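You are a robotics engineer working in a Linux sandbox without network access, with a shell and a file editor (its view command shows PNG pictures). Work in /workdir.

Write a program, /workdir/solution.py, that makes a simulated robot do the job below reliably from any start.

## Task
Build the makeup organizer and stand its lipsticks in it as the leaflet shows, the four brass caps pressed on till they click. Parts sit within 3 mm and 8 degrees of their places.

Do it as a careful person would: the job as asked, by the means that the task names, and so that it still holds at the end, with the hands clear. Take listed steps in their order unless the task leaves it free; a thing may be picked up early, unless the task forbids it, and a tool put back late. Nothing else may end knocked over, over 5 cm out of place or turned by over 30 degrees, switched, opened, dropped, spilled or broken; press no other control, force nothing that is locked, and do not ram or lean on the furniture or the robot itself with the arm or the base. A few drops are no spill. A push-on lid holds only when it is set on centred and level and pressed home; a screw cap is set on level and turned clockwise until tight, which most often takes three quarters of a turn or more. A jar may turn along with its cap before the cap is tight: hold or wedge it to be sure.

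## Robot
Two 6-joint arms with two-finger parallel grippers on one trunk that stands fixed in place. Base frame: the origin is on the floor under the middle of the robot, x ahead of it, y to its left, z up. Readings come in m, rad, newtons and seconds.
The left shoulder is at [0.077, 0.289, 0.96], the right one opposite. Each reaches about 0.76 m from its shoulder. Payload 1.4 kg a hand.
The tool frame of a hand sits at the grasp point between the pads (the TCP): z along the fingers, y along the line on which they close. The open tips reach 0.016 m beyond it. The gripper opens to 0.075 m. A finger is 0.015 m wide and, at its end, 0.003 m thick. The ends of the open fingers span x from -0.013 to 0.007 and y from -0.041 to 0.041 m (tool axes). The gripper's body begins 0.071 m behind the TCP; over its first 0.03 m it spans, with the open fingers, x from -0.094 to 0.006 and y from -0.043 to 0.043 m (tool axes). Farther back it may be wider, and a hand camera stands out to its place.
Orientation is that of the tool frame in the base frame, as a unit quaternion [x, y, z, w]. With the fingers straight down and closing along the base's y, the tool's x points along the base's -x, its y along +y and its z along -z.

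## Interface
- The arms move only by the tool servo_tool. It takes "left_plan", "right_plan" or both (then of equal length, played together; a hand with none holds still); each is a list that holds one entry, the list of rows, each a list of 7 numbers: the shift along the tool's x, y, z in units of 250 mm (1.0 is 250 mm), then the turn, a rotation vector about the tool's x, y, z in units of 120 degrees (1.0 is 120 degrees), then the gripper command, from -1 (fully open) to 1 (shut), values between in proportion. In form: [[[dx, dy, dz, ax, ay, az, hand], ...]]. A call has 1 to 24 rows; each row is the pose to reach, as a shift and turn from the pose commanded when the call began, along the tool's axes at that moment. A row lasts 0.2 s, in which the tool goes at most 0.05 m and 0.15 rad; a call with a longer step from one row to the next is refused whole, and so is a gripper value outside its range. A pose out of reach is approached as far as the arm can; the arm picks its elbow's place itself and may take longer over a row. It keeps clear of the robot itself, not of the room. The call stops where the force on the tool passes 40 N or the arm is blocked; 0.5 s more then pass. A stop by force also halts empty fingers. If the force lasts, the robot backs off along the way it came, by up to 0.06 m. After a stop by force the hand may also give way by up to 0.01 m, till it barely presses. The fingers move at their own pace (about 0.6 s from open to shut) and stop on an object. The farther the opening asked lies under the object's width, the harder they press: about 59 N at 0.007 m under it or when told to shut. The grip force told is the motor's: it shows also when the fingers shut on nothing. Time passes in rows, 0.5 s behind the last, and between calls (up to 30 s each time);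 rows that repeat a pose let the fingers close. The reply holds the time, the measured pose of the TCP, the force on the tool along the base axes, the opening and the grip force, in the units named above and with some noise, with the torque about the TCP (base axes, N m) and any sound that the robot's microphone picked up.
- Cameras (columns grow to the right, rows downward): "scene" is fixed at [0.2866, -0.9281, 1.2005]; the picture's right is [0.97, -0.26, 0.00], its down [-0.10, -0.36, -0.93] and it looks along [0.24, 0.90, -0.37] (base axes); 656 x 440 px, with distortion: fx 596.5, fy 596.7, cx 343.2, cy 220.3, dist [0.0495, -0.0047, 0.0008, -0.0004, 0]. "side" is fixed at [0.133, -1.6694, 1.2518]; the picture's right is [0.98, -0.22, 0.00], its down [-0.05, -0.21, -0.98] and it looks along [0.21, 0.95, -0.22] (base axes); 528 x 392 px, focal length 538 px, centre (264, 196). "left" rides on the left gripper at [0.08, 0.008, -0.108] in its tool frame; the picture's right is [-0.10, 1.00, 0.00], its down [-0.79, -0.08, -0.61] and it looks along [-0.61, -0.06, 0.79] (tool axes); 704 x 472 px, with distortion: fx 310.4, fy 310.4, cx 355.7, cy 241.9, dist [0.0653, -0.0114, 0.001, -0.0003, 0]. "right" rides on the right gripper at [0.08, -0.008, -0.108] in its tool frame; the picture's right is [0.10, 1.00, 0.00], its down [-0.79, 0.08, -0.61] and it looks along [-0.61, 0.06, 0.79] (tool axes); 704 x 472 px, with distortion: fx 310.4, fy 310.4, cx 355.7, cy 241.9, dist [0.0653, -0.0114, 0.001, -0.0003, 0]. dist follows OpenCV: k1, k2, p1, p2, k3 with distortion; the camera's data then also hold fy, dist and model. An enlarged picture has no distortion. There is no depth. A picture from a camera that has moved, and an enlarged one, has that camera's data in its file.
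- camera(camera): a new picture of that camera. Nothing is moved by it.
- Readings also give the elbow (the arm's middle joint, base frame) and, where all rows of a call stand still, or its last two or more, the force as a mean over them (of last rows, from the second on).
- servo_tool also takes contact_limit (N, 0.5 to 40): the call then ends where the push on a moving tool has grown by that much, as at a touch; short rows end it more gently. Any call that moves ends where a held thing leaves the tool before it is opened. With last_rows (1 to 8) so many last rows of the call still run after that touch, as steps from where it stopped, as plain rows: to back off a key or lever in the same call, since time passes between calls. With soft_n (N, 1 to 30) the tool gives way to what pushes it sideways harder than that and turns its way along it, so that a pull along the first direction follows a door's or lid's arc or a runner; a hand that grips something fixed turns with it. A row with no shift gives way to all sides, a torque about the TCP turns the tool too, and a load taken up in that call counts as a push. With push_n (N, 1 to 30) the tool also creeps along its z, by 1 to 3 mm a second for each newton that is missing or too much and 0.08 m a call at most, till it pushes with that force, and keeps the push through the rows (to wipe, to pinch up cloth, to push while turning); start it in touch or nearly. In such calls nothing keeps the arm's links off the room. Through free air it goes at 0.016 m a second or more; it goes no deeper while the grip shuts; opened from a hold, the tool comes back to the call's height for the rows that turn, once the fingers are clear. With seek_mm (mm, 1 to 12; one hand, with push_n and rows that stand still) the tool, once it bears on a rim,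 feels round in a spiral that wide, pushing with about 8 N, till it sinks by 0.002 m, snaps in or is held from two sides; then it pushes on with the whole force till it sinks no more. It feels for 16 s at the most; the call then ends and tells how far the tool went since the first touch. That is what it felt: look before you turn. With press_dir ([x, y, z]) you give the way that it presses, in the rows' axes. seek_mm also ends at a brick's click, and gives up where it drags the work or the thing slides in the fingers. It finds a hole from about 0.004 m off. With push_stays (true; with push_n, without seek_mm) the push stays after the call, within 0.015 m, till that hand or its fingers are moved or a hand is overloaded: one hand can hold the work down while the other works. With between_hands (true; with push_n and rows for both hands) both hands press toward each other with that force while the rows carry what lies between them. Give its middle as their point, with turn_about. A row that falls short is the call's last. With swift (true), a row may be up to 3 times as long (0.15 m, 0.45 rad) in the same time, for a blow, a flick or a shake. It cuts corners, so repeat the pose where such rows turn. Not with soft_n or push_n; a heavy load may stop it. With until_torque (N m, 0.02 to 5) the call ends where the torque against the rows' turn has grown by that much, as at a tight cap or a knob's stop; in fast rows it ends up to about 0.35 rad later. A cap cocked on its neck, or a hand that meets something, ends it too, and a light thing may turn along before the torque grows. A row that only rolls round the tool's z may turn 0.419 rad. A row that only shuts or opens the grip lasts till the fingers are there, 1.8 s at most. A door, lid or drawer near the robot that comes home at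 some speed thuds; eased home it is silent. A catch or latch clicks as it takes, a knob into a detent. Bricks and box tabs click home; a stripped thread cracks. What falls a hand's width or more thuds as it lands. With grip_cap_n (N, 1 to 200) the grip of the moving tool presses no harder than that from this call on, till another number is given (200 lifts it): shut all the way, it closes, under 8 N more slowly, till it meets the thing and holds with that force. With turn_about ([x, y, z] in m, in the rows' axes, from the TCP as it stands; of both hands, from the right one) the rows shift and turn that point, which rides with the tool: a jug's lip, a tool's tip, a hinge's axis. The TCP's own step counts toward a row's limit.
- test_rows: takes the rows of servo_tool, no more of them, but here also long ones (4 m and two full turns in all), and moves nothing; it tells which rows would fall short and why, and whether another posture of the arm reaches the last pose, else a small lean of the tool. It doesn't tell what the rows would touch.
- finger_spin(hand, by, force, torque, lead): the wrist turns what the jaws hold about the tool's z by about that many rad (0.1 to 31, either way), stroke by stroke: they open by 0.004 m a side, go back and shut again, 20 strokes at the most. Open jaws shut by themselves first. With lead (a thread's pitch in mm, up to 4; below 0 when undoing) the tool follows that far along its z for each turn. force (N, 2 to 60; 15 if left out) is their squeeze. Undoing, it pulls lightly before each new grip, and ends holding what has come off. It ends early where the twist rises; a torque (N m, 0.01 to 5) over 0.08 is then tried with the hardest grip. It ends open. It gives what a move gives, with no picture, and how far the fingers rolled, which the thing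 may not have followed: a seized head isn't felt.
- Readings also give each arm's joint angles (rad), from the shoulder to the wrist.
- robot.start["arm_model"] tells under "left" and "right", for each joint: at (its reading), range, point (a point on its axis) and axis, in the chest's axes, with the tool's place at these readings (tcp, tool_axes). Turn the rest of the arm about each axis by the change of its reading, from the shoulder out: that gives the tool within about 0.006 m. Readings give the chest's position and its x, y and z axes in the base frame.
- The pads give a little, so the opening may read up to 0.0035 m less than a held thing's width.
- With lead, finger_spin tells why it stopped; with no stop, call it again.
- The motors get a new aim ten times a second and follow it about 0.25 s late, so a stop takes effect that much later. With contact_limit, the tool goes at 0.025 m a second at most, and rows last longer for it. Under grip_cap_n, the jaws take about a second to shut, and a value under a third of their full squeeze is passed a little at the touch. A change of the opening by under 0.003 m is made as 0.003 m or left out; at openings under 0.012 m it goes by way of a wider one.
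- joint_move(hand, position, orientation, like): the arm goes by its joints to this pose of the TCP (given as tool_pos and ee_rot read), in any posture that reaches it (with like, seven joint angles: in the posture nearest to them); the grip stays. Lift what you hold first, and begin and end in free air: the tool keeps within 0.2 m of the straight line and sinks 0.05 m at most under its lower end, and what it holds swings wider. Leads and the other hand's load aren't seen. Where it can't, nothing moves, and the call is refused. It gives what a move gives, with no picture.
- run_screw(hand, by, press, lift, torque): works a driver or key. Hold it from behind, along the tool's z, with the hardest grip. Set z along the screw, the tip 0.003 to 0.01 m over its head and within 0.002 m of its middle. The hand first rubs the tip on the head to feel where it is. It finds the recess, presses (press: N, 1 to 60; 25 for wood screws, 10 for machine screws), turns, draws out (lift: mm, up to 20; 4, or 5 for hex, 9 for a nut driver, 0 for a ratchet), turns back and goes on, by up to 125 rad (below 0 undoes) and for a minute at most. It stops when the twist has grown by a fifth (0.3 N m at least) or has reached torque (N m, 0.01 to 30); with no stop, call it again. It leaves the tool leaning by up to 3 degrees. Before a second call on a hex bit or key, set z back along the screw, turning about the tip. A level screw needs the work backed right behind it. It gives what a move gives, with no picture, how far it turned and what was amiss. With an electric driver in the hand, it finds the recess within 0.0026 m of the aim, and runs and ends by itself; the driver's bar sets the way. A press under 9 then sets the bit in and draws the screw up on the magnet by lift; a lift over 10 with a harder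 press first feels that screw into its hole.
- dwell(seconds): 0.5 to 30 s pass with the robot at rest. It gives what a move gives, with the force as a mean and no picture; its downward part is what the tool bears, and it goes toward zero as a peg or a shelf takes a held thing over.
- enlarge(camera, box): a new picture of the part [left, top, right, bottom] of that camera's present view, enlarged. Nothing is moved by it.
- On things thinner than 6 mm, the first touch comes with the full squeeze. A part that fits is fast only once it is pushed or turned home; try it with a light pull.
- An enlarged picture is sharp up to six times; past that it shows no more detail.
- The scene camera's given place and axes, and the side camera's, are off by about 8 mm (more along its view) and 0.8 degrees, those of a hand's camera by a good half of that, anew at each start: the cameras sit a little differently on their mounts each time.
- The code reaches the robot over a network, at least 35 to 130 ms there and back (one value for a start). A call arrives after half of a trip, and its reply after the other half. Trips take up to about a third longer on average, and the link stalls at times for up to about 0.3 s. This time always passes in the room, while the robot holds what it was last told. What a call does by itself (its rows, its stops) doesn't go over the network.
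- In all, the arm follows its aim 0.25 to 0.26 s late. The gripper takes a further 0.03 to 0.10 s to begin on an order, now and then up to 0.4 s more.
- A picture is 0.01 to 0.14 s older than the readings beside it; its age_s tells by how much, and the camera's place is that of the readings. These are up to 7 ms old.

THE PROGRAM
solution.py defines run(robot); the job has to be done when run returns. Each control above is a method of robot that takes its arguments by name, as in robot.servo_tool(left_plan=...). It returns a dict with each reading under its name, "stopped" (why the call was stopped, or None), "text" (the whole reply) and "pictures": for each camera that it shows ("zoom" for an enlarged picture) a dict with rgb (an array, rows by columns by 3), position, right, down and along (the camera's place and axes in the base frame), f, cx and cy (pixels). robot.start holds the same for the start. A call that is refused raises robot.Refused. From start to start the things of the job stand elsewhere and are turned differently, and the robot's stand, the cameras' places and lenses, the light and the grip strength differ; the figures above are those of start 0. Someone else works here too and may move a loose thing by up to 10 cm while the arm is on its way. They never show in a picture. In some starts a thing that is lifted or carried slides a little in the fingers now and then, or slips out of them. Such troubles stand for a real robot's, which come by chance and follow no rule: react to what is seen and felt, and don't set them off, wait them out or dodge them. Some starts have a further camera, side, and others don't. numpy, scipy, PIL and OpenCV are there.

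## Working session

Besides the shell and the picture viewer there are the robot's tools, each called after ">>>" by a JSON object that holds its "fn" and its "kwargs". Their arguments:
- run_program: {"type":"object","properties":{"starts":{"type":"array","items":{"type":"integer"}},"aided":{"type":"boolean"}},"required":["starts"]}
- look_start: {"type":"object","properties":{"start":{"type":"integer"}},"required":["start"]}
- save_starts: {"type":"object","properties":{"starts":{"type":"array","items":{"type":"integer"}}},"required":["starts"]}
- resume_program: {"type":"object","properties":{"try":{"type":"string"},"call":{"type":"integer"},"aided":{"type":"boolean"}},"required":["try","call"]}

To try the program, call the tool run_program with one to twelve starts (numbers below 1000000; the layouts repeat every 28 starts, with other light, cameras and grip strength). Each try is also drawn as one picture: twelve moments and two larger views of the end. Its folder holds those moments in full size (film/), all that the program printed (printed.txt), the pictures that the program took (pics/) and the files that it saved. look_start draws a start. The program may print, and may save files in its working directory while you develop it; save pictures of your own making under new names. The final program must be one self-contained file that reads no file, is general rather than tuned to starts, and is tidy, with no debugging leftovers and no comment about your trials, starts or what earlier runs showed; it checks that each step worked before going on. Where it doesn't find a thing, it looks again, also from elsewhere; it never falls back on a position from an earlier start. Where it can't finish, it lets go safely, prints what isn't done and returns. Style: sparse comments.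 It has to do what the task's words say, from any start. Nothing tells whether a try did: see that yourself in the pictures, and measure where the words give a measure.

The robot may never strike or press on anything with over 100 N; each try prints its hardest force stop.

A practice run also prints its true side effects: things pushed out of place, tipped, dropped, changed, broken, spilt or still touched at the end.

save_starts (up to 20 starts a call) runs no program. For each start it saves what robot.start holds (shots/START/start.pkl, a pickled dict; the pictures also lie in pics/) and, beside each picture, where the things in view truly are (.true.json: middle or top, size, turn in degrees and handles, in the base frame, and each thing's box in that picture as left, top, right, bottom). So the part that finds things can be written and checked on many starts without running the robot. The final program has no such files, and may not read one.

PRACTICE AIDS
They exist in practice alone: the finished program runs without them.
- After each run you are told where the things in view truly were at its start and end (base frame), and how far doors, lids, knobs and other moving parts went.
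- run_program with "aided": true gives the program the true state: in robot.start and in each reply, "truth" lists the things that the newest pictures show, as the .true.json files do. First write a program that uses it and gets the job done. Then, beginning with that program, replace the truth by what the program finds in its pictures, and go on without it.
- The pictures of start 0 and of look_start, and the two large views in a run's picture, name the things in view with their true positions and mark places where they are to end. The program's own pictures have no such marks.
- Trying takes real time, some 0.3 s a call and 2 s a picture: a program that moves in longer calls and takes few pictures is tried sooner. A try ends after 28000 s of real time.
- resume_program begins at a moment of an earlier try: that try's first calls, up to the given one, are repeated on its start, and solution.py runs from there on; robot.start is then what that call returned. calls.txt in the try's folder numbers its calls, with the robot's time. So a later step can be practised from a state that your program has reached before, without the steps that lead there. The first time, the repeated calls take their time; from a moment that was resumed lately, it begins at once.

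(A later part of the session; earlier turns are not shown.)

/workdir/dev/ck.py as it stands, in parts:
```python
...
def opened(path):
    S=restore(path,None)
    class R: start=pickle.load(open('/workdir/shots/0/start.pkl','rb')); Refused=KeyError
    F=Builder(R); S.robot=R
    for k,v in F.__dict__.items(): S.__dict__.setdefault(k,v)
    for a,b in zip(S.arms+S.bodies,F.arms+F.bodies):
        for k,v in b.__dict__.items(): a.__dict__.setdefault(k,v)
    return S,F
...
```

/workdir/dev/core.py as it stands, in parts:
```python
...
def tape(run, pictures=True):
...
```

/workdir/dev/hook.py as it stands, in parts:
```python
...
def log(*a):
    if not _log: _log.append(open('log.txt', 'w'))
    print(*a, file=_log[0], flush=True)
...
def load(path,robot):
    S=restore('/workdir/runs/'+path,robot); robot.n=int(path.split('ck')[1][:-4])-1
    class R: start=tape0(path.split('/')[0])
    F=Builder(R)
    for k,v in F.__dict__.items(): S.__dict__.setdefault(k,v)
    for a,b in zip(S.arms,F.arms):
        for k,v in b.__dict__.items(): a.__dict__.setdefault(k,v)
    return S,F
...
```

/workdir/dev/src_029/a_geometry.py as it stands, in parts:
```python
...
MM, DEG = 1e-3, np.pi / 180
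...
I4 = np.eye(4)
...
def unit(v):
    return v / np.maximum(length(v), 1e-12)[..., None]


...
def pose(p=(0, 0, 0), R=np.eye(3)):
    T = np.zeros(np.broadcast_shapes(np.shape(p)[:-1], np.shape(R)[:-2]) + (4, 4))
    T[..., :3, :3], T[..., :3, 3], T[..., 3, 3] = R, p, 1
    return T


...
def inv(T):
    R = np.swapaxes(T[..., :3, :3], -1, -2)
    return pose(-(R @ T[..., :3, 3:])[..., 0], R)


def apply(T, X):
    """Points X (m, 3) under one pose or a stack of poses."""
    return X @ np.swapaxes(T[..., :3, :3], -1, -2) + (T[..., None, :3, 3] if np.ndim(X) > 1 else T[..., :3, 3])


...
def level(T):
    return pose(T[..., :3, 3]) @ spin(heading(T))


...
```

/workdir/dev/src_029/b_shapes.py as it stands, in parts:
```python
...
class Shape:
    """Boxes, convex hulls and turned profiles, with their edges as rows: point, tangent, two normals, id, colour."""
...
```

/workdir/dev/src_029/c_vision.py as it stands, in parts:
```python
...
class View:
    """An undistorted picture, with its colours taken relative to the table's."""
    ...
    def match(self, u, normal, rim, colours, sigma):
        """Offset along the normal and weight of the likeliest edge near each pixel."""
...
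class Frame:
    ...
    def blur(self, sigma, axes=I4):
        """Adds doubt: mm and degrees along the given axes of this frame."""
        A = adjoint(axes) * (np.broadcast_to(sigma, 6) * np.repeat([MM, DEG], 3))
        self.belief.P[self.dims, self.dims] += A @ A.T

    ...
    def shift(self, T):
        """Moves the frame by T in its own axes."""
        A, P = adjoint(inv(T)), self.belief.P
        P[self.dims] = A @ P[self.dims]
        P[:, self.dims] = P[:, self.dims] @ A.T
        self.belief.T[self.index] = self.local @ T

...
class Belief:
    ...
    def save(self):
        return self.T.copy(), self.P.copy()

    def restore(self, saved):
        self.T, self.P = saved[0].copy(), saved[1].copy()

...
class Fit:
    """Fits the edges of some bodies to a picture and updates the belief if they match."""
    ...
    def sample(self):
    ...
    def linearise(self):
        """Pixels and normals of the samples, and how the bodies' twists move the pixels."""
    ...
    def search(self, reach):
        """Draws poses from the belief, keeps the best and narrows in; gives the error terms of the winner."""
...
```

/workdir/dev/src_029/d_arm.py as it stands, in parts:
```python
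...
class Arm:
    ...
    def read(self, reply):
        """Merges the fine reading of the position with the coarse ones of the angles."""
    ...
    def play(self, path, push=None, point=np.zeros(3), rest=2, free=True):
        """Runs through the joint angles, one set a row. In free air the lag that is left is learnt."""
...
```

View /tmp/m.jpg

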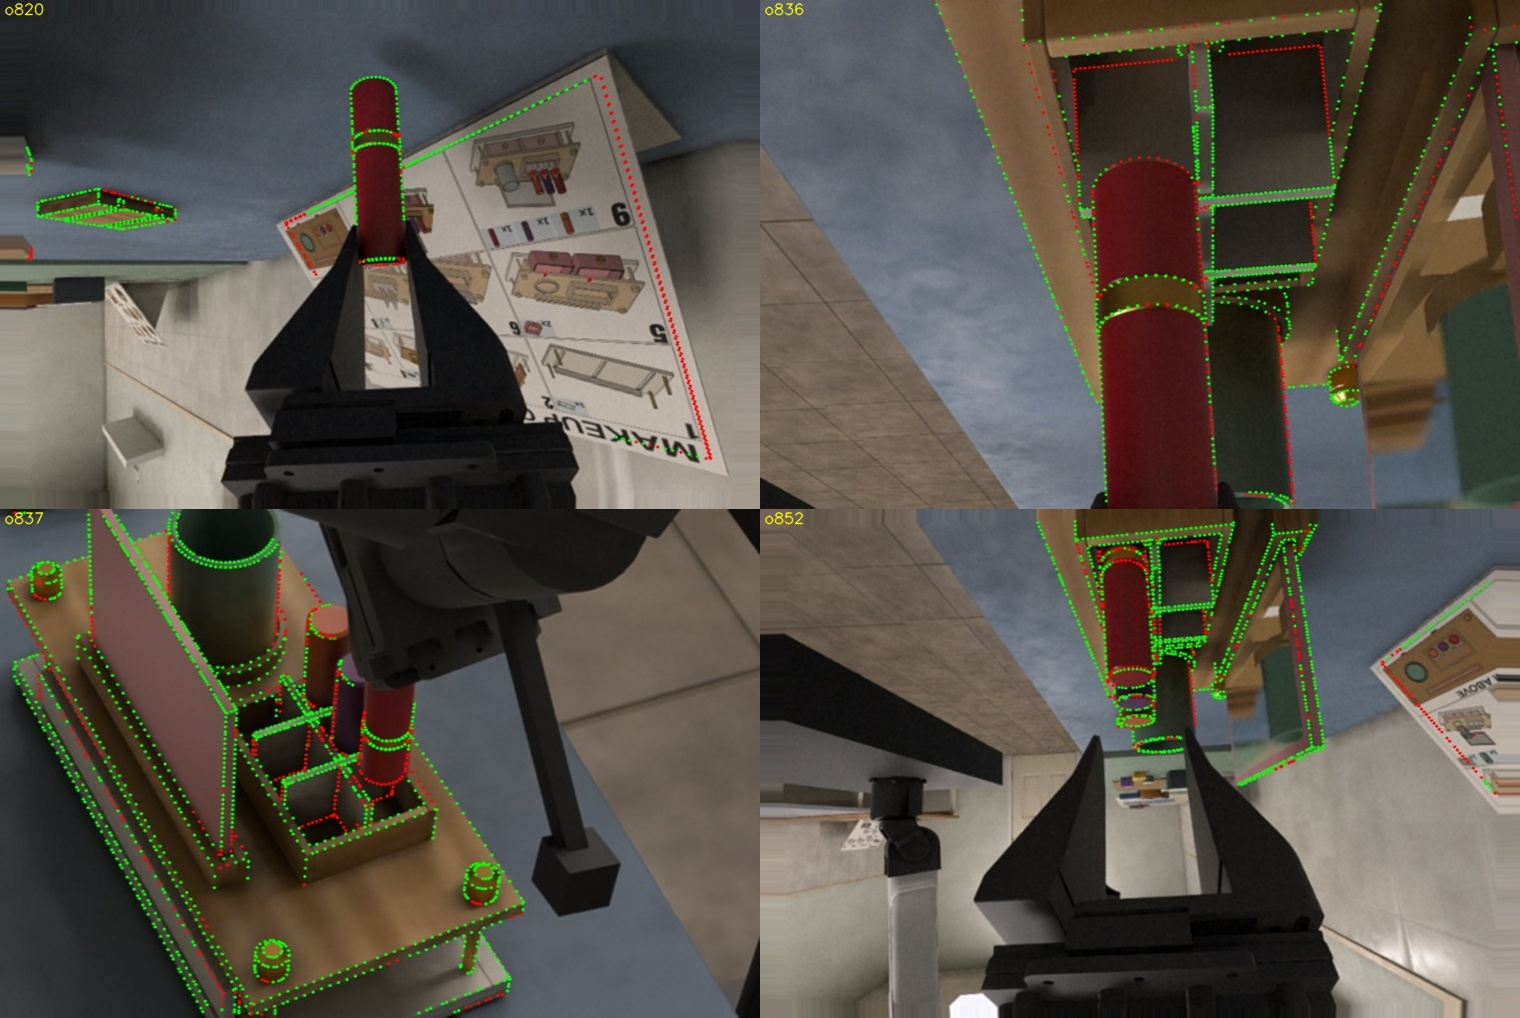

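```bash
cd /workdir; cat dev/moves.py | head -20; cat > dev/profile.py <<'E'
# residuals of a standing lipstick's silhouette by height
exec(open('/workdir/dev/ck.py').read())
import re,sys
from moves import truths
rows=[]
for run in sorted(glob.glob('/workdir/runs/029_start*')):
    L=open(run+'/log.txt').read().split('\n'); want={}; n=0; park=False
    for l in L:
        m=re.search(r'picture (\d+)',l)
        if m: n=int(m[1])
        if l.startswith('plan'): park='park' in l
        m=re.match(r'placed (\w+ lipstick)',l)
        if m and park and os.path.exists(f'{run}/ck{n+1}.pkl'): want[n]=m[1]
    if not want: continue
    f=open(run+'/tape.pkl','rb'); i=-1
    while i<max(want):
        name,kw,r=pickle.load(f)
        if isinstance(r,str): continue
        i+=1
        if i in want and name=='camera':
            S,F=opened(f'{run}/ck{i+1}.pkl'); b=[b for b in S.bodies if b.name==want[i]][0]
            cam=[a.camera for a in S.arms if a.name==kw['camera']][0]; p=dict(r['pictures'][cam.name]); p['rgb']=cv2.imdecode(p['rgb'],1)
            view=View(p,cam); b.shift(inv(b.pose())@level(b.pose())); fit=Fit(view,[b],S.blockers); fit.sample()
            if fit.count<40: continue
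            fit.linearise(); o,w=view.match(fit.u,fit.normal,fit.rim,fit.colours,2); o=o*fit.depth/view.f/MM
            side=fit.rim&(abs(fit.E[:,5])>.9)&(w>.4); z=fit.E[:,2]/MM; left=fit.normal[:,0]<0
            v=[(np.median(o[side&(z>a)&(z<c)&left])+np.median(o[side&(z>a)&(z<c)&~left]))/2 for a,c in((1,12),(12,22),(24,28.5),(31,42),(42,55),(55,66),(66,75))]
            rows.append(v); print(run[-7:],want[i][:6],np.round(v,2),'dist %.0f'%(fit.depth.mean()*1000))
print(np.nanmedian(rows,0))
E
PYTHONPATH=dev python dev/profile.py 2>&1 | grep -v Warn | grep -v "^  " | tail -30
```

```text
# prints how the true poses changed over a run: moves.py run [from to] [name]
import sys,pickle,numpy as np
def truths(run):
    f=open(f'/workdir/runs/{run}/tape.pkl','rb'); T=[]
    while True:
        try: n,k,r=pickle.load(f)
        except EOFError: break
        if isinstance(r,dict): r.pop('pictures'); T.append((n,k,r))
    last=int(open(f'/workdir/runs/{run}/calls.txt').read().strip().split('\n')[-1].split()[0])
    return [(last-len(T)+1+i,*t) for i,t in enumerate(T)]
if __name__=='__main__':
    run=sys.argv[1]; a,b=(int(sys.argv[2]),int(sys.argv[3])) if len(sys.argv)>3 else (0,9999); name=sys.argv[4] if len(sys.argv)>4 else ''
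    known={}
    for i,n,k,r in truths(run):
        out=[]
        for t in r.get('truth',[]):
            L=known.setdefault(t['name'],[]); v=np.r_[t['centre'],t['yaw'],t['tilt']]
            if not any(abs(v-u)[:3].max()<.0015 and abs(v-u)[3:].max()<2 for u in L):
                L.append(v)
                if name in t['name']: out.append('%s %d %d %d y%d t%d'%(t['name'].replace('bamboo ','').replace('organizer ','').replace('small pink ','')[:12],*(v[:3]*1000),*v[3:]))
Traceback (most recent call last):
ModuleNotFoundError: No module named 'cv2'
```

```bash
cd /workdir; echo $PYTHONPATH; sed -i 's/^import re,sys$/import re,sys; sys.path.insert(0,"\/workdir\/dev")/' dev/profile.py; mv dev/profile.py dev/lipprof.py; python dev/lipprof.py 2>&1 | grep -v Warn | grep -v "^  " | tail -30
```

```text
_start0 red li [-0.6    nan   nan -0.2  -0.2  -0.17 -0.11] dist 165
_start0 purple [  nan   nan   nan -0.11 -0.1  -0.06  0.07] dist 166
_start0 orange [  nan   nan   nan   nan   nan  0.01 -0.02] dist 169
_start1 orange [ 0.18  0.2    nan  0.07  0.03 -0.    0.02] dist 169
start10 red li [-0.23   nan   nan -0.18 -0.17 -0.15 -0.06] dist 172
start10 orange [  nan   nan   nan   nan  0.17 -0.02  0.02] dist 165
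start11 red li [  nan   nan   nan  0.12  0.   -0.23 -0.17] dist 181
start11 purple [-0.74   nan   nan -0.15 -0.08 -0.05  0.08] dist 170
start13 orange [ nan  nan  nan  nan  nan  nan 0.09] dist 181
start13 purple [-0.59   nan   nan -0.14 -0.14 -0.11 -0.05] dist 158
start14 orange [ nan  nan  nan 0.21 0.2  0.26 0.18] dist 178
start15 red li [ 0.07   nan   nan -0.12 -0.06 -0.04  0.05] dist 170
start15 orange [  nan   nan   nan  0.2   0.13  0.06 -0.01] dist 159
_start3 red li [-0.58   nan   nan -0.32 -0.18 -0.2  -0.09] dist 175
_start3 orange [  nan   nan   nan   nan   nan -0.23 -0.01] dist 174
_start3 purple [-0.66   nan   nan -0.17 -0.26 -0.36  0.16] dist 174
_start3 purple [-0.5  -0.55   nan -0.07 -0.05 -0.06 -0.09] dist 156
_start4 orange [  nan   nan -0.13 -0.03  0.02  0.01 -0.07] dist 163
_start5 purple [-0.54 -0.23   nan -0.13 -0.11 -0.37 -0.34] dist 138
_start5 orange [  nan   nan   nan -0.28   nan -0.19 -0.12] dist 164
_start5 red li [-0.4    nan   nan -0.22 -0.13 -0.06 -0.04] dist 152
_start6 red li [-0.26 -0.22   nan -0.09 -0.08 -0.08 -0.1 ] dist 154
_start6 purple [  nan   nan   nan   nan -0.15 -0.37 -0.12] dist 174
_start9 orange [nan nan nan nan nan nan  0.] dist 161
[-0.52 -0.22 -0.13 -0.12 -0.08 -0.07 -0.03]
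```

```bash
cd /workdir; cat > dev/lipprof2.py <<'E'
exec(open('/workdir/dev/ck.py').read())
import re,sys,warnings; warnings.simplefilter('ignore')
rows=[]; bins=[0,6,12,18,22.5,24.5,28,30,36,42,48,56]
for run in sorted(glob.glob('/workdir/runs/029_start*')):
    want={}
    for p in glob.glob(run+'/snap*.pkl'):
        n=int(p.split('snap')[1][:-4])
        if n>600: want[n]=p
    if not want or run.endswith('t5'): continue
    f=open(run+'/tape.pkl','rb'); i=-1; k=0
    while i<max(want) and k<4:
        name,kw,r=pickle.load(f)
        if isinstance(r,str): continue
        i+=1
        if i in want and name=='enlarge' and kw['camera'] in('left','right'):
            S,F=opened(want[i]); arm=[a for a in S.arms if a.name==kw['camera']][0]; b=arm.held
            if not b or 'lipst' not in b.name: continue
            p=dict(r['pictures']['zoom']); p['rgb']=cv2.imdecode(p['rgb'],1)
            view=View(p,arm.camera); fit=Fit(view,[b],S.blockers); fit.run(0)
            if fit.count<40: continue
            k+=1
            fit.linearise(); o,w=view.match(fit.u,fit.normal,fit.rim,fit.colours,3); o=o*fit.depth/view.f/MM
            side=fit.rim&(abs(fit.E[:,5])>.9)&(w>.3); z=fit.E[:,2]/MM; left=fit.normal[:,0]<0
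            v=[(np.median(o[side&(z>a)&(z<c)&left])+np.median(o[side&(z>a)&(z<c)&~left]))/2 for a,c in zip(bins,bins[1:])]
            circ=[np.median((o*np.sign(fit.normal[:,1]))[(abs(z-h)<.1)&(abs(fit.E[:,5])<.1)&(abs(fit.normal[:,1])>.8)&(w>.3)]) for h in(0,23.5,29)]
            rows.append(v+circ); print(run[-7:],i,b.name[:3],np.round(v,2),np.round(circ,2))
print(np.round(np.nanmedian(rows,0),2))
E
python dev/lipprof2.py 2>&1 | tail -22
```

```text
start11 792 pur [  nan  0.06   nan   nan -0.08  0.14   nan   nan   nan   nan   nan] [ 0.14 -0.05  0.1 ]
start11 822 red [nan nan nan nan  0. nan nan nan nan nan nan] [  nan -0.02  0.16]
start13 812 pur [ nan  nan  nan  nan 0.09 0.07  nan 0.03 0.01  nan  nan] [ 0.48 -0.15  0.11]
start13 1024 pur [  nan   nan   nan  0.02 -0.35 -0.35 -0.17   nan   nan   nan   nan] [  nan -0.11  0.11]
start13 1028 pur [  nan   nan   nan  0.02 -0.08 -0.09 -0.14   nan   nan   nan   nan] [  nan -0.12  0.11]
start13 1062 pur [nan nan nan nan nan nan nan nan nan nan nan] [ 0.18 -0.    0.05]
start14 758 pur [  nan   nan   nan   nan -0.   -0.02  0.11   nan  0.02 -0.11   nan] [ 0.47 -0.08  0.11]
start14 793 ora [  nan   nan  0.08  0.05 -0.11  0.01 -0.12 -0.01  0.   -0.19   nan] [ 0.24 -0.06  0.01]
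start14 796 ora [  nan   nan  0.04  0.04 -0.08 -0.13  0.05 -0.14  0.02 -0.02   nan] [ 0.16 -0.15  0.06]
start14 825 red [ 0.04  0.05  0.05  0.14  0.1   0.1   0.02 -0.07 -0.1  -0.13 -0.16] [ 0.75 -0.08  0.08]
start15 871 pur [  nan  0.14 -0.15 -0.03  0.14 -0.12  0.08  0.05 -0.03 -0.12 -0.1 ] [ 0.5  -0.1   0.03]
start15 901 pur [ 0.24 -0.32 -0.22   nan  0.02 -0.08  0.09  0.02 -0.01 -0.14 -0.18] [ 0.31 -0.09  0.03]
start15 904 pur [  nan  0.08 -0.27   nan  0.03  0.04   nan  0.04 -0.05 -0.04 -0.15] [ 0.21 -0.07  0.04]
start15 934 pur [ 0.13 -0.07 -0.02  0.09 -0.08 -0.04  0.15  0.04  0.   -0.12 -0.12] [ 0.37 -0.1  -0.  ]
_start3 850 pur [  nan   nan   nan   nan   nan   nan  0.01  0.02 -0.02  0.05   nan] [-0.04  0.05   nan]
_start3 883 pur [  nan   nan   nan -0.07  0.12  0.11  0.06  0.05 -0.03   nan   nan] [ 0.34 -0.17  0.11]
_start3 886 pur [  nan   nan  0.15 -0.04  0.02  0.04  0.08  0.06 -0.07   nan   nan] [ 0.22 -0.15  0.2 ]
_start3 951 red [  nan   nan   nan   nan   nan   nan  0.04  0.04 -0.02 -0.14   nan] [  nan -0.08  0.16]
_start4 701 pur [  nan  0.14 -0.13   nan -0.03  0.     nan  0.05  0.06  0.01 -0.07] [ 0.26 -0.11  0.09]
_start4 733 red [ 0.03   nan -0.03   nan -0.13 -0.1  -0.04   nan -0.1  -0.11 -0.12] [ 0.36 -0.11  0.11]
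_start4 769 ora [  nan   nan   nan   nan   nan   nan -0.15  0.01 -0.04 -0.07 -0.09] [  nan -0.08  0.07]
[ 0.06 -0.01 -0.03  0.02  0.   -0.    0.02  0.04 -0.03 -0.11 -0.11  0.31 -0.08  0.06]
```

```bash
cd /workdir; cat > dev/lipprof3.py <<'E'
exec(open('/workdir/dev/ck.py').read())
import re,sys,warnings; warnings.simplefilter('ignore')
cases=[]
for run in sorted(glob.glob('/workdir/runs/029_start*')):
    want={int(p.split('snap')[1][:-4]):p for p in glob.glob(run+'/snap*.pkl')}; want={n:p for n,p in want.items() if n>600}
    if not want or run.endswith('t5'): continue
    f=open(run+'/tape.pkl','rb'); i=-1; k=0
    while i<max(want) and k<4:
        name,kw,r=pickle.load(f)
        if isinstance(r,str): continue
        i+=1
        if i in want and name=='enlarge' and kw['camera'] in('left','right'):
            S,F=opened(want[i]); arm=[a for a in S.arms if a.name==kw['camera']][0]; b=arm.held
            if not b or 'lipst' not in b.name: continue
            p=dict(r['pictures']['zoom']); p['rgb']=cv2.imdecode(p['rgb'],1); k+=1
            t=[t for t in r['truth'] if b.shape.colour in t['name']]
            cases.append((S,arm,b,View(p,arm.camera),S.belief.save(),t[0]['tilt'] if t else -1))
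print('true        ',np.array([c[-1] for c in cases]))
for band,bevel,r0 in [(0,0,10),(0,.6,10),(.6,.6,10),(-.6,.6,10),(0,.6,9.7),(0,1,10)]:
    out=[];Q=[]
    for S,arm,b,view,saved,_ in cases:
        S.belief.restore(saved); c=b.shape.colour
        b.shape=Shape(c,lathes=[(I4,[(0,0),(r0-bevel,0)]+[(r0,bevel)]*(bevel>0)+[(r0,23.4+band)],c),(I4,[(10.3,23.4+band),(10.3,29.1+band)],'gold'),(I4,[(10,29.1+band),(10,75.5),(9.4,76),(0,76)],c)])
        b.blur([2,0,2,0,5,0],b.play[1]); fit=Fit(view,[b],S.blockers); fit.run(0); Q.append(fit.quality)
        z=b.pose()[:3,2]; to=unit((arm.camera.pose()[:3,3]-b.pose()[:3,3])*[1,1,0]); out.append(-z@to/DEG)
    print(band,bevel,r0,np.round(out).astype(int),'mean %.1f q %.3f'%(np.mean(out),np.mean(Q)))
E
python dev/lipprof3.py 2>&1 | tail -22
```

```text
true         [2 2 2 3 1 2 1 0 2 4 2 1 2 2 4 4 1 2 3 3 2 2 2 2 7 4 4 3 2 2 4]
0 0 10 [-2 -2 -1  0 -2 -2  1  0 -2 -6  0  0 -2  0 -8 -7 -2 -2 -1 -2 -2 -2 -1 -2  1 -1 -1 -1 -2 -2 -1] mean -1.7 q 0.441
0 0.6 10 [-1 -1 -1  1 -1 -1  1  0 -1 -5  0  0 -1  0 -7 -6 -1 -1  0 -1 -1 -1  0 -1  2  0  0  0 -1 -1  0] mean -0.9 q 0.457
0.6 0.6 10 [-2 -2 -2  0 -2 -2  1  0 -2 -6  0  0 -2  0 -7 -8 -2 -2 -1 -3 -2 -2 -1 -2  1 -1 -1 -1 -2 -2 -1] mean -1.7 q 0.439
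-0.6 0.6 10 [ 0  0  0  2 -1  0  1  0  0 -4  1  0  0  0 -5 -6  0  0  0  0  0  0  1  0 -8  0  1  1  0  0  1] mean -0.5 q 0.472
0 0.6 9.7 [ 0 -1 -1  1 -1  0  2  1  0 -5  1 -1 -1  0 -6 -6 -1  0  0 -1  0  0  0 -1  2  0  0  0  0 -1  1] mean -0.6 q 0.418
0 1 10 [ 0 -1  0  1 -1  0  1  0  0 -4  1  0  0  0 -5 -6  0  0  0 -1  0 -1  0 -1 -8  1  1  0  0  0  1] mean -0.7 q 0.469
```

```bash
cd /workdir; cat > dev/lipprof4.py <<'E'
exec(open('/workdir/dev/ck.py').read())
import re,sys,warnings; warnings.simplefilter('ignore')
cases=[]
for run in sorted(glob.glob('/workdir/runs/029_start*')):
    L=open(run+'/log.txt').read().split('\n'); want={}; n=0; park=False
    for l in L:
        m=re.search(r'picture (\d+)',l)
        if m: n=int(m[1])
        if l.startswith('plan'): park='park' in l
        m=re.match(r'placed (\w+ lipstick)',l)
        if m and park and os.path.exists(f'{run}/ck{n+1}.pkl') and n<900: want[n]=m[1]
    if not want: continue
    f=open(run+'/tape.pkl','rb'); i=-1
    while i<max(want):
        name,kw,r=pickle.load(f)
        if isinstance(r,str): continue
        i+=1
        if i in want and name=='camera':
            S,F=opened(f'{run}/ck{i+1}.pkl'); b=[b for b in S.bodies if b.name==want[i]][0]
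            cam=[a.camera for a in S.arms if a.name==kw['camera']][0]; p=dict(r['pictures'][cam.name]); p['rgb']=cv2.imdecode(p['rgb'],1)
            b.shift(inv(b.pose())@level(b.pose())); cases.append((S,cam,b,View(p,cam),S.belief.save()))
R=[]
for S,cam,b,view,saved in cases:
    b.blur([2,2,0,0,0,0]); fit=Fit(view,[b],S.blockers); fit.run(0); fit.linearise(); o,w=view.match(fit.u,fit.normal,fit.rim,fit.colours,2)
    D,_=fit.linearise(); dz=np.einsum('nik,ni->nk',D,fit.normal)[:,2]*MM; z=fit.E[:,2]/MM
    near=(apply(b.pose(),fit.E[:,:3])-b.pose()[:3,3])[:,:2]@unit((cam.pose()[:3,3]-b.pose()[:3,3])[:2])/MM
    R.append([np.median((o/dz)[(abs(z-h)<.1)&(abs(fit.E[:,5])<.1)&(w>.3)&(near*s>6)]) for h,s in((0,1),(23.5,1),(29,1),(75.5,1),(76,1),(76,-1))]+[np.arcsin(unit(cam.pose()[:3,3]-apply(b.pose(),b.shape.centre))[2])/DEG]); print(b.name[:3],np.round(R[-1],1))
print(np.round(np.nanmedian(R,0),2))
E
python dev/lipprof4.py 2>&1 | tail -22
```

```text
ora [ 2.1 -0.1 -0.5 -0.1 -1.1  0.4 45.3]
red [ 1.3 -0.8  0.7 -0.2 -1.4  0.  52.7]
ora [ 2.   0.1 -0.4 -0.1 -1.2  0.2 53.4]
red [ 2.3 -1.   0.2 -0.1 -1.9  0.3 66.6]
pur [ 0.9 -0.7  0.5 -0.1 -1.3  0.1 52.5]
ora [ 1.7 -0.4  0.2  nan  nan  nan 60.9]
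pur [ 1.7 -0.6  0.8 -0.1 -1.3  0.1 55.1]
ora [ 1.3 -0.6 -0.4  0.5 -1.1  1.  60.7]
red [ 1.5 -0.6  0.4  0.  -1.3  0.2 53.1]
ora [ 2.  -0.1 -0.4 -0.1 -1.5  0.2 56. ]
red [ 1.4 -0.9  0.2 -0.  -1.2  0.3 53.8]
ora [ 1.9 -0.2 -0.3 -0.1 -1.4  0.3 54.8]
pur [ 1.  -0.8  0.6 -0.  -1.3  0.2 53.5]
pur [ 0.7 -0.8  0.3  0.  -1.1  0.5 47.6]
ora [ 1.9 -0.1 -0.2  0.4 -0.6  0.5 42.7]
pur [ 1.4 -0.7  0.4 -0.2 -1.2  0.3 45. ]
ora [ nan -0.2 -0.6  0.3 -0.9  0.5 53.5]
red [ 1.8 -0.2 -0.4 -0.1 -1.4  0.1 55. ]
red [ 1.2 -0.6  0.2 -0.2 -1.1  0.3 42.7]
pur [ 1.6 -1.   0.5 -0.5  1.9  0.1 61.4]
ora [ 2.1 -0.1 -0.6 -0.1 -1.3  0.2 52.5]
[ 1.68 -0.57  0.19 -0.07 -1.29  0.24 53.5 ]
```

```bash
cd /workdir; cat > dev/pic.py <<'E'
# pic.py run n... : raw pictures to /tmp/pN.png
import sys,pickle,cv2
f=open(f'/workdir/runs/{sys.argv[1]}/tape.pkl','rb'); i=-1; want=list(map(int,sys.argv[2:]))
while i<max(want):
    name,kw,r=pickle.load(f)
    if isinstance(r,str): continue
    i+=1
    if i in want: cv2.imwrite(f'/tmp/p{i}.png',cv2.imdecode(list(r['pictures'].values())[0]['rgb'],1)[...,::-1])
E
python dev/pic.py 029_start3 915 917 918; python dev/pic.py 029_start14 837 820; python - <<'E'
import cv2,numpy as np
g=lambda im:(255*(im/255.)**.6).astype(np.uint8)
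a=cv2.imread('/tmp/p915.png'); b=cv2.imread('/tmp/p917.png'); c=cv2.imread('/tmp/p918.png'); d=cv2.imread('/tmp/p820.png'); print(a.shape,b.shape,c.shape)
f=lambda im:cv2.resize(g(im),(500,500),interpolation=cv2.INTER_CUBIC)
cv2.imwrite('/tmp/m.jpg',np.hstack([f(b[:b.shape[0],b.shape[1]//2-b.shape[0]//2:b.shape[1]//2+b.shape[0]//2]),f(c[:c.shape[0],c.shape[1]//2-c.shape[0]//2:c.shape[1]//2+c.shape[0]//2]),f(d[50:260,240:450])]))
E
```

```text
Traceback (most recent call last):
  File "/workdir/dev/pic.py", line 8, in <module>
    if i in want: cv2.imwrite(f'/tmp/p{i}.png',cv2.imdecode(list(r['pictures'].values())[0]['rgb'],1)[...,::-1])
                                                            ~~~~~~~~~~~~~~~~~~~~~~~~~~~~^^^
IndexError: list index out of range
[ WARN:0@0.011] global loadsave.cpp:275 findDecoder imread_('/tmp/p915.png'): can't open/read file: check file path/integrity
[ WARN:0@0.011] global loadsave.cpp:275 findDecoder imread_('/tmp/p917.png'): can't open/read file: check file path/integrity
[ WARN:0@0.011] global loadsave.cpp:275 findDecoder imread_('/tmp/p918.png'): can't open/read file: check file path/integrity
Traceback (most recent call last):
  File "<stdin>", line 3, in <module>
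AttributeError: 'NoneType' object has no attribute 'shape'
```

View /tmp/m.jpg

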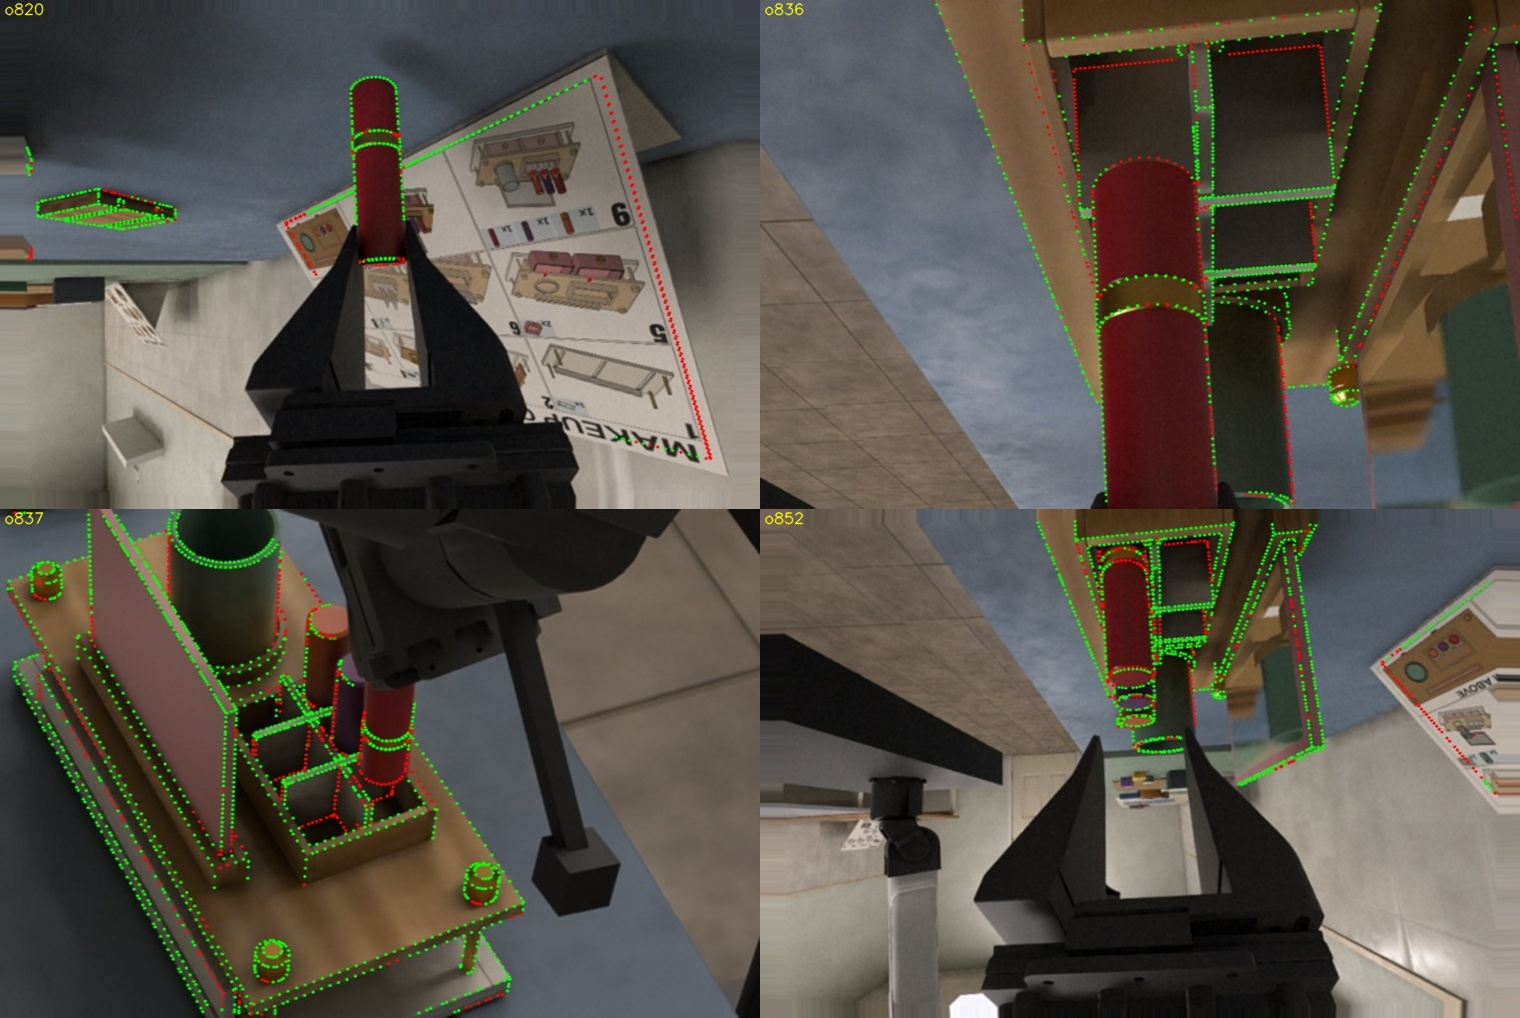

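```bash
cd /workdir; ls runs/029_start3/o9[0-2]*; python dev/pic.py 029_start3 914 918 919 2>&1 | tail -1; python dev/pic.py 029_start14 837; python - <<'E'
import cv2,numpy as np
g=lambda im:(255*(im/255.)**.6).astype(np.uint8)
b=cv2.imread('/tmp/p918.png'); c=cv2.imread('/tmp/p919.png')
f=lambda im:cv2.resize(g(im),(746,500),interpolation=cv2.INTER_CUBIC)
cv2.imwrite('/tmp/m.jpg',np.hstack([f(b),f(c)]))
E
```

```text
runs/029_start3/o903.jpg
runs/029_start3/o905.jpg
runs/029_start3/o907.jpg
runs/029_start3/o913.jpg
runs/029_start3/o916.jpg
runs/029_start3/o918.jpg
runs/029_start3/o919.jpg
IndexError: list index out of range[ WARN:0@0.007] global loadsave.cpp:275 findDecoder imread_('/tmp/p918.png'): can't open/read file: check file path/integrity
[ WARN:0@0.008] global loadsave.cpp:275 findDecoder imread_('/tmp/p919.png'): can't open/read file: check file path/integrity
Traceback (most recent call last):
  File "<stdin>", line 5, in <module>
  File "<stdin>", line 4, in <lambda>
  File "<stdin>", line 2, in <lambda>
TypeError: unsupported operand type(s) for /: 'NoneType' and 'float'
```

```bash
cd /workdir; python dev/pic.py 029_start3 918 919; python - <<'E'
import cv2,numpy as np
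g=lambda im:(255*(im/255.)**.6).astype(np.uint8)
b=cv2.imread('/tmp/p918.png'); c=cv2.imread('/tmp/p919.png')
f=lambda im:cv2.resize(g(im),(746,500),interpolation=cv2.INTER_CUBIC)
cv2.imwrite('/tmp/m.jpg',np.hstack([f(b),f(c)]))
E
```

```text
(no output)
```

View /tmp/m.jpg

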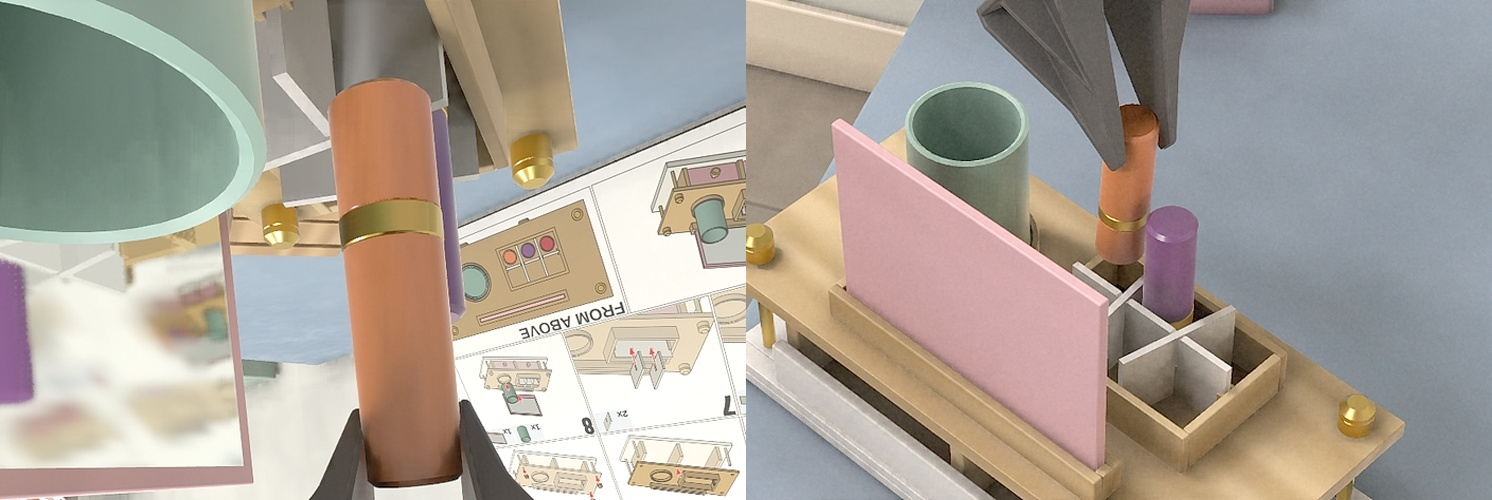

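```bash
cd /workdir; python - <<'E'
s=open('dev/lipprof3.py').read()
s=s.replace("for band,bevel,r0 in [(0,0,10),(0,.6,10),(.6,.6,10),(-.6,.6,10),(0,.6,9.7),(0,1,10)]:","for lo,hi,bevel,r0,rb in [(23,29,1.5,10,10.3),(23,29,2,10,10.3),(23,29,1.5,10,10.15),(23,29,1.5,9.9,10.15),(23.4,29.2,1.5,10,10.3),(22.6,28.6,1.5,10,10.3)]:")
s=s.replace("23.4+band","lo").replace("29.1+band","hi").replace("print(band,bevel,r0,","print(lo,hi,bevel,r0,rb,").replace("10.3,lo","rb,lo").replace("10.3,hi","rb,hi").replace("(10,hi),(10,75.5),(9.4,76)","(r0,hi),(r0,75),(9,76)")
open('dev/lipprof3.py','w').write(s)
E
python dev/lipprof3.py 2>&1 | tail -22
```

```text
true         [2 2 2 3 1 2 1 0 2 4 2 1 2 2 4 4 1 2 3 3 2 2 2 2 7 4 4 3 2 2 4]
23 29 1.5 10 10.3 [ 1  1  1  3  0  1  1  1  1 -3  2 -1  1  0 -3 -5  1  1  1  2  2  1  2  1 -7  3  3  2  1  2 -1] mean 0.5 q 0.477
23 29 2 10 10.3 [ 2  2  1  3  1  3  1  1  2 -2  3 -1  2  0 -2 -4  2  2  2  3  3  2  3  2 -6  4  4  3  2  3 -1] mean 1.2 q 0.481
23 29 1.5 10 10.15 [ 1  1  1  3  1  2  1  1  2 -3  2 -1  1  0 -5 -5  1  1  1  2  2  1  2  1 -7  2  2  2  1  1 -3] mean 0.3 q 0.479
23 29 1.5 9.9 10.15 [ 1  1  1  2  0  1  1  1  1 -3  2 -1  1  0 -4 -5  1  1  1  1  1  0  2  0 -7  2  3  2  1  1 -2] mean 0.2 q 0.481
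23.4 29.2 1.5 10 10.3 [ 0  0  1  2  0  1  1  1  1 -3  1 -1  0  0 -4 -5  0  1  1  1  1  0  1  0 -7  2  2  1  1  1  0] mean 0.0 q 0.475
22.6 28.6 1.5 10 10.3 [ 2  1  1  3  1  3  1  1  2 -2  3 -1  2  0 -3 -4  1  1  2  3  2  2  3  2 -6  4  4  3  2  2 -2] mean 1.1 q 0.483
```

```bash
cd /workdir; cat > dev/ins.sh <<'E'
# ins.sh run name k: the k-th seat insertion of a part, compactly (every n-th drive)
awk -v name="$2" -v k=$3 -v every=${4:-1} '/picture/{n=$2} /^plan /{p=0; if(index($0,"plan " name)&&/seat/){c++; if(c==k)p=1}} p&&/drive/{d++; if(d%every==0)print; next} p&&/scene \[|watch|passed|caught|placed|^plan|TROUBLE|refit/{print n": "$0}' /workdir/runs/$1/log.txt | sed -E 's/ sd \[.*//; s/([0-9]\.[0-9])[0-9]+/\1/g; s/ +/ /g; s/drive \[[^]]*\]/d/; s/-0\.0/0/g; s/0\.0/0/g; s/\. / /g' | cut -c1-72
E
sh dev/ins.sh 029_start14 short 2 6 | paste - - ; echo; sh dev/ins.sh 029_start3 short 1 8 | paste - -; echo;  sh dev/ins.sh 029_start11 short 1 4 | paste - -
```

```text
524: plan short divider right row 6 tilt 28 skew 0 0 cost 0.4 0.8 1.2 se	536: watch [-1.4 -0.9 53.1 0.5 0.2 -0.3]
538: watch [-1.5 -2.3 41.0 0 0 0.2]	539: scene [-1.5 -2.3 41.0 0 0 0.2]
541: watch [-0.6 -1.0 41.0 0 0 0.1]	542: scene [-0.6 -1.0 41.0 0 0 0.1]
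 d [-0.3 0.5 20.6 0.5 -0.1 -0.1]	 d [-1.0 0.3 21.1 0.4 0.3 0.3]
 d [-0.7 3.4 21.6 1.0 0.7 -0.2 ]	 d [ 0.8 -0.2 20.4 0.4 0.5 0.8]
 d [-2.8 0.6 21.2 0.9 0.3 -0.3]	542: caught 2 [-2.8 0.6 21.2 0.9 0.3 -0.3]
577: watch [ 0.8 -1.3 37.1 0 -0.3 0]	578: scene [ 0.8 -1.3 37.1 0 -0.3 0]
 d [ 0.3 0.9 20.8 0.2 -0.1 0.4 ]	 d [ 0 -1.2 20.4 0.9 0.7 0]
 d [-0.9 0.8 20 0.3 0.2 0.3]	 d [ 0.1 1.6 20.9 0.4 0.8 0]
 d [-3.0 -1.0 20.7 0.2 -0.9 -0.2]	578: caught 2 [-3.0 -1.0 20.7 0.2 -0.9 -0.2]
578: refit short divider	613: watch [-0.4 1.9 38.5 0.3 -0.1 0]
614: scene [-0.4 1.9 38.5 0.3 -0.1 0]	 d [-0.7 0.9 21.0 0.2 0.1 0.1]
 d [-0.8 -0.1 21.1 1.1 0.9 0]	 d [-0.9 2.8 21.3 0.2 0.1 0.1 ]
 d [ 1.3 0.2 21.4 1 0.6 -0.2]	 d [-2.9 0.5 21.3 0.3 -1.1 -0.3]
 d [ 1.9 1.0 21.1 1.0 0.8 0]	614: caught 2 [ 2.6 -1.8 20.8 1.2 1.8 0.2]
657: watch [ 0.1 2.8 39.4 0.5 0.5 0]	658: scene [ 0.1 2.8 39.4 0.5 0.5 0]
660: watch [-0.1 1.8 40.5 0.3 0.1 0]	661: scene [-0.1 1.8 40.5 0.3 0.1 0]
 d [-1.6 1.0 36.3 0.6 0.8 0]	 d [ 1.4 -2.2 21.2 0.4 0.4 0]
661: passed 2 [ 2.1 -4.3 18.1 -0.1 0.1 0]	 d [ 0.7 -4.8 12.5 0 0.2 0.1]
661: passed 2 [ 0.9 -4.6 10.6 0 0.3 0]	661: caught 2 [ 1.0 -4.3 8.9 0.1 0.3 0]
686: placed short divider [0 -0.1 0.2 -0.1 0 0]	

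553: plan short divider right row 7 tilt 35 skew 0 0 cost 0.4 0.9 1.2 se	555: refit orange lipstick
567: watch [-1.0 0.6 52.8 -0.2 0.3 0]	569: watch [-0.2 0.1 40.2 0 0.4 -0.2 ]
570: scene [-0.2 0.1 40.2 0 0.4 -0.2 ]	 d [0 1.2 19.8 -0.9 0.8 0]
 d [-1.5 -1.0 20 -0.5 0.3 0]	 d [-1.9 -1.0 19.3 -0.7 0.3 0.1 ]
570: caught 2 [-2.4 -0.6 19.2 -0.7 0.4 0.1]	600: watch [ 0 0 36.1 -0.4 0.2 -0.3]
601: scene [ 0 0 36.1 -0.4 0.2 -0.3]	 d [-1.1 -1.4 19.2 -1.2 0.7 0.1]
 d [-1.5 -4.5 20.1 -0.8 0.4 0]	 d [ 0.4 -0.9 19.4 -0.9 0.6 -0.3]
 d [-2.5 0.3 18.9 -0.8 0 0.4]	601: caught 2 [-3.0 0.1 18.9 -0.6 -0.7 0.5]
637: watch [ 0 -0.8 38.3 -0.5 -0.2 0.2]	638: scene [ 0 -0.8 38.3 -0.5 -0.2 0.2]
 d [-0.9 -1.7 20.1 -0.5 0.3 0]	 d [-0.5 -1.1 20.4 -1.0 0.4 0]
 d [ 2.6 -1.1 20.7 -1.0 0.9 -0.2 ]	 d [-2.8 0.2 20.3 -0.1 -0.9 0.3]
638: caught 2 [-3.1 0 20.4 -0.1 -1.6 0.5]	672: watch [ 0.3 0.8 37.9 -0.3 0 -0.2]
673: scene [ 0.3 0.8 37.9 -0.3 0 -0.2]	 d [ 2.0 3.8 29.3 0 0.2 0.3]
 d [ 0.9 4.2 20.1 -1 0.9 0]	 d [0 -2.3 20.7 -1.0 0.5 0.1]
673: passed 2 [ 2.2 5.9 17.6 0.2 -0.3 -0.5 ]	 d [ 2.4 6.3 16.5 0.2 -0.1 -0.2]
 d [ 5.0 6.0 17.4 -0.4 0.9 -0.8]	 d [-1.5 6.8 9.7 1.0 -1.5 0.1 ]
673: passed 2 [-1.5 6.8 9.7 1.0 -1.5 0.1 ]	673: caught 2 [-0.5 6.5 8.0 0 -0.2 0.4]
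728: placed short divider [0 0.2 0.3 0 -0.1 0.1]	

577: plan short divider left row 22 tilt 20 skew 0 0 cost 0.3 0.4 0.7 se	577: refit mirror
577: refit cup	589: watch [-3.1 -0.2 50.6 0.4 0 -0.2]
591: watch [-0.9 0.9 40 0.4 -0.2 -0 ]	592: scene [-0.8 2.2 37.6 0 -0.1 0]
 d [ 1.6 2.5 33.4 0.5 -0.3 0]	 d [-1.2 -4.2 22.7 0.4 -0.3 0]
 d [-1.1 -4.5 22.4 0.9 -0.4 -0.1]	 d [-1.7 -2.9 22.2 0.3 -0.2 0]
 d [-0.8 -1.5 22.1 0.7 -0.4 0]	 d [-1.3 -8.1 21.9 1.6 -0.5 -0.1]
 d [-1.8 -2.5 21.6 0.2 -0.3 0]	 d [-3.3 -2.7 22.4 1.4 -0.9 0]
 d [-0.9 -4.3 21.9 0.2 -0.1 -0.1 ]	592: caught 2 [ 0.2 -4.7 21.7 0.4 0 0]
635: watch [ 2.1 -0.3 38.6 -0.5 0.3 -0.1 ]	636: scene [ 2.1 -0.1 38.7 -0.2 0.2 -0.1]
 d [ 0.6 -0.1 23.2 -0.1 -0.2 0]	 d [ 0.6 2.5 21.4 1.2 -0.6 0]
636: passed 2 [-0.6 -1.4 16.6 0.3 0 0]	 d [-0.6 -1.0 9.5 0.1 0 0]
636: passed 2 [-0.6 -1.0 9.5 0.1 0 0]	636: passed 2 [-0.6 -1.7 0 0.1 -0.1 0]
655: placed short divider [0 0 0.1 0.1 -0.6 -0.2]	
```

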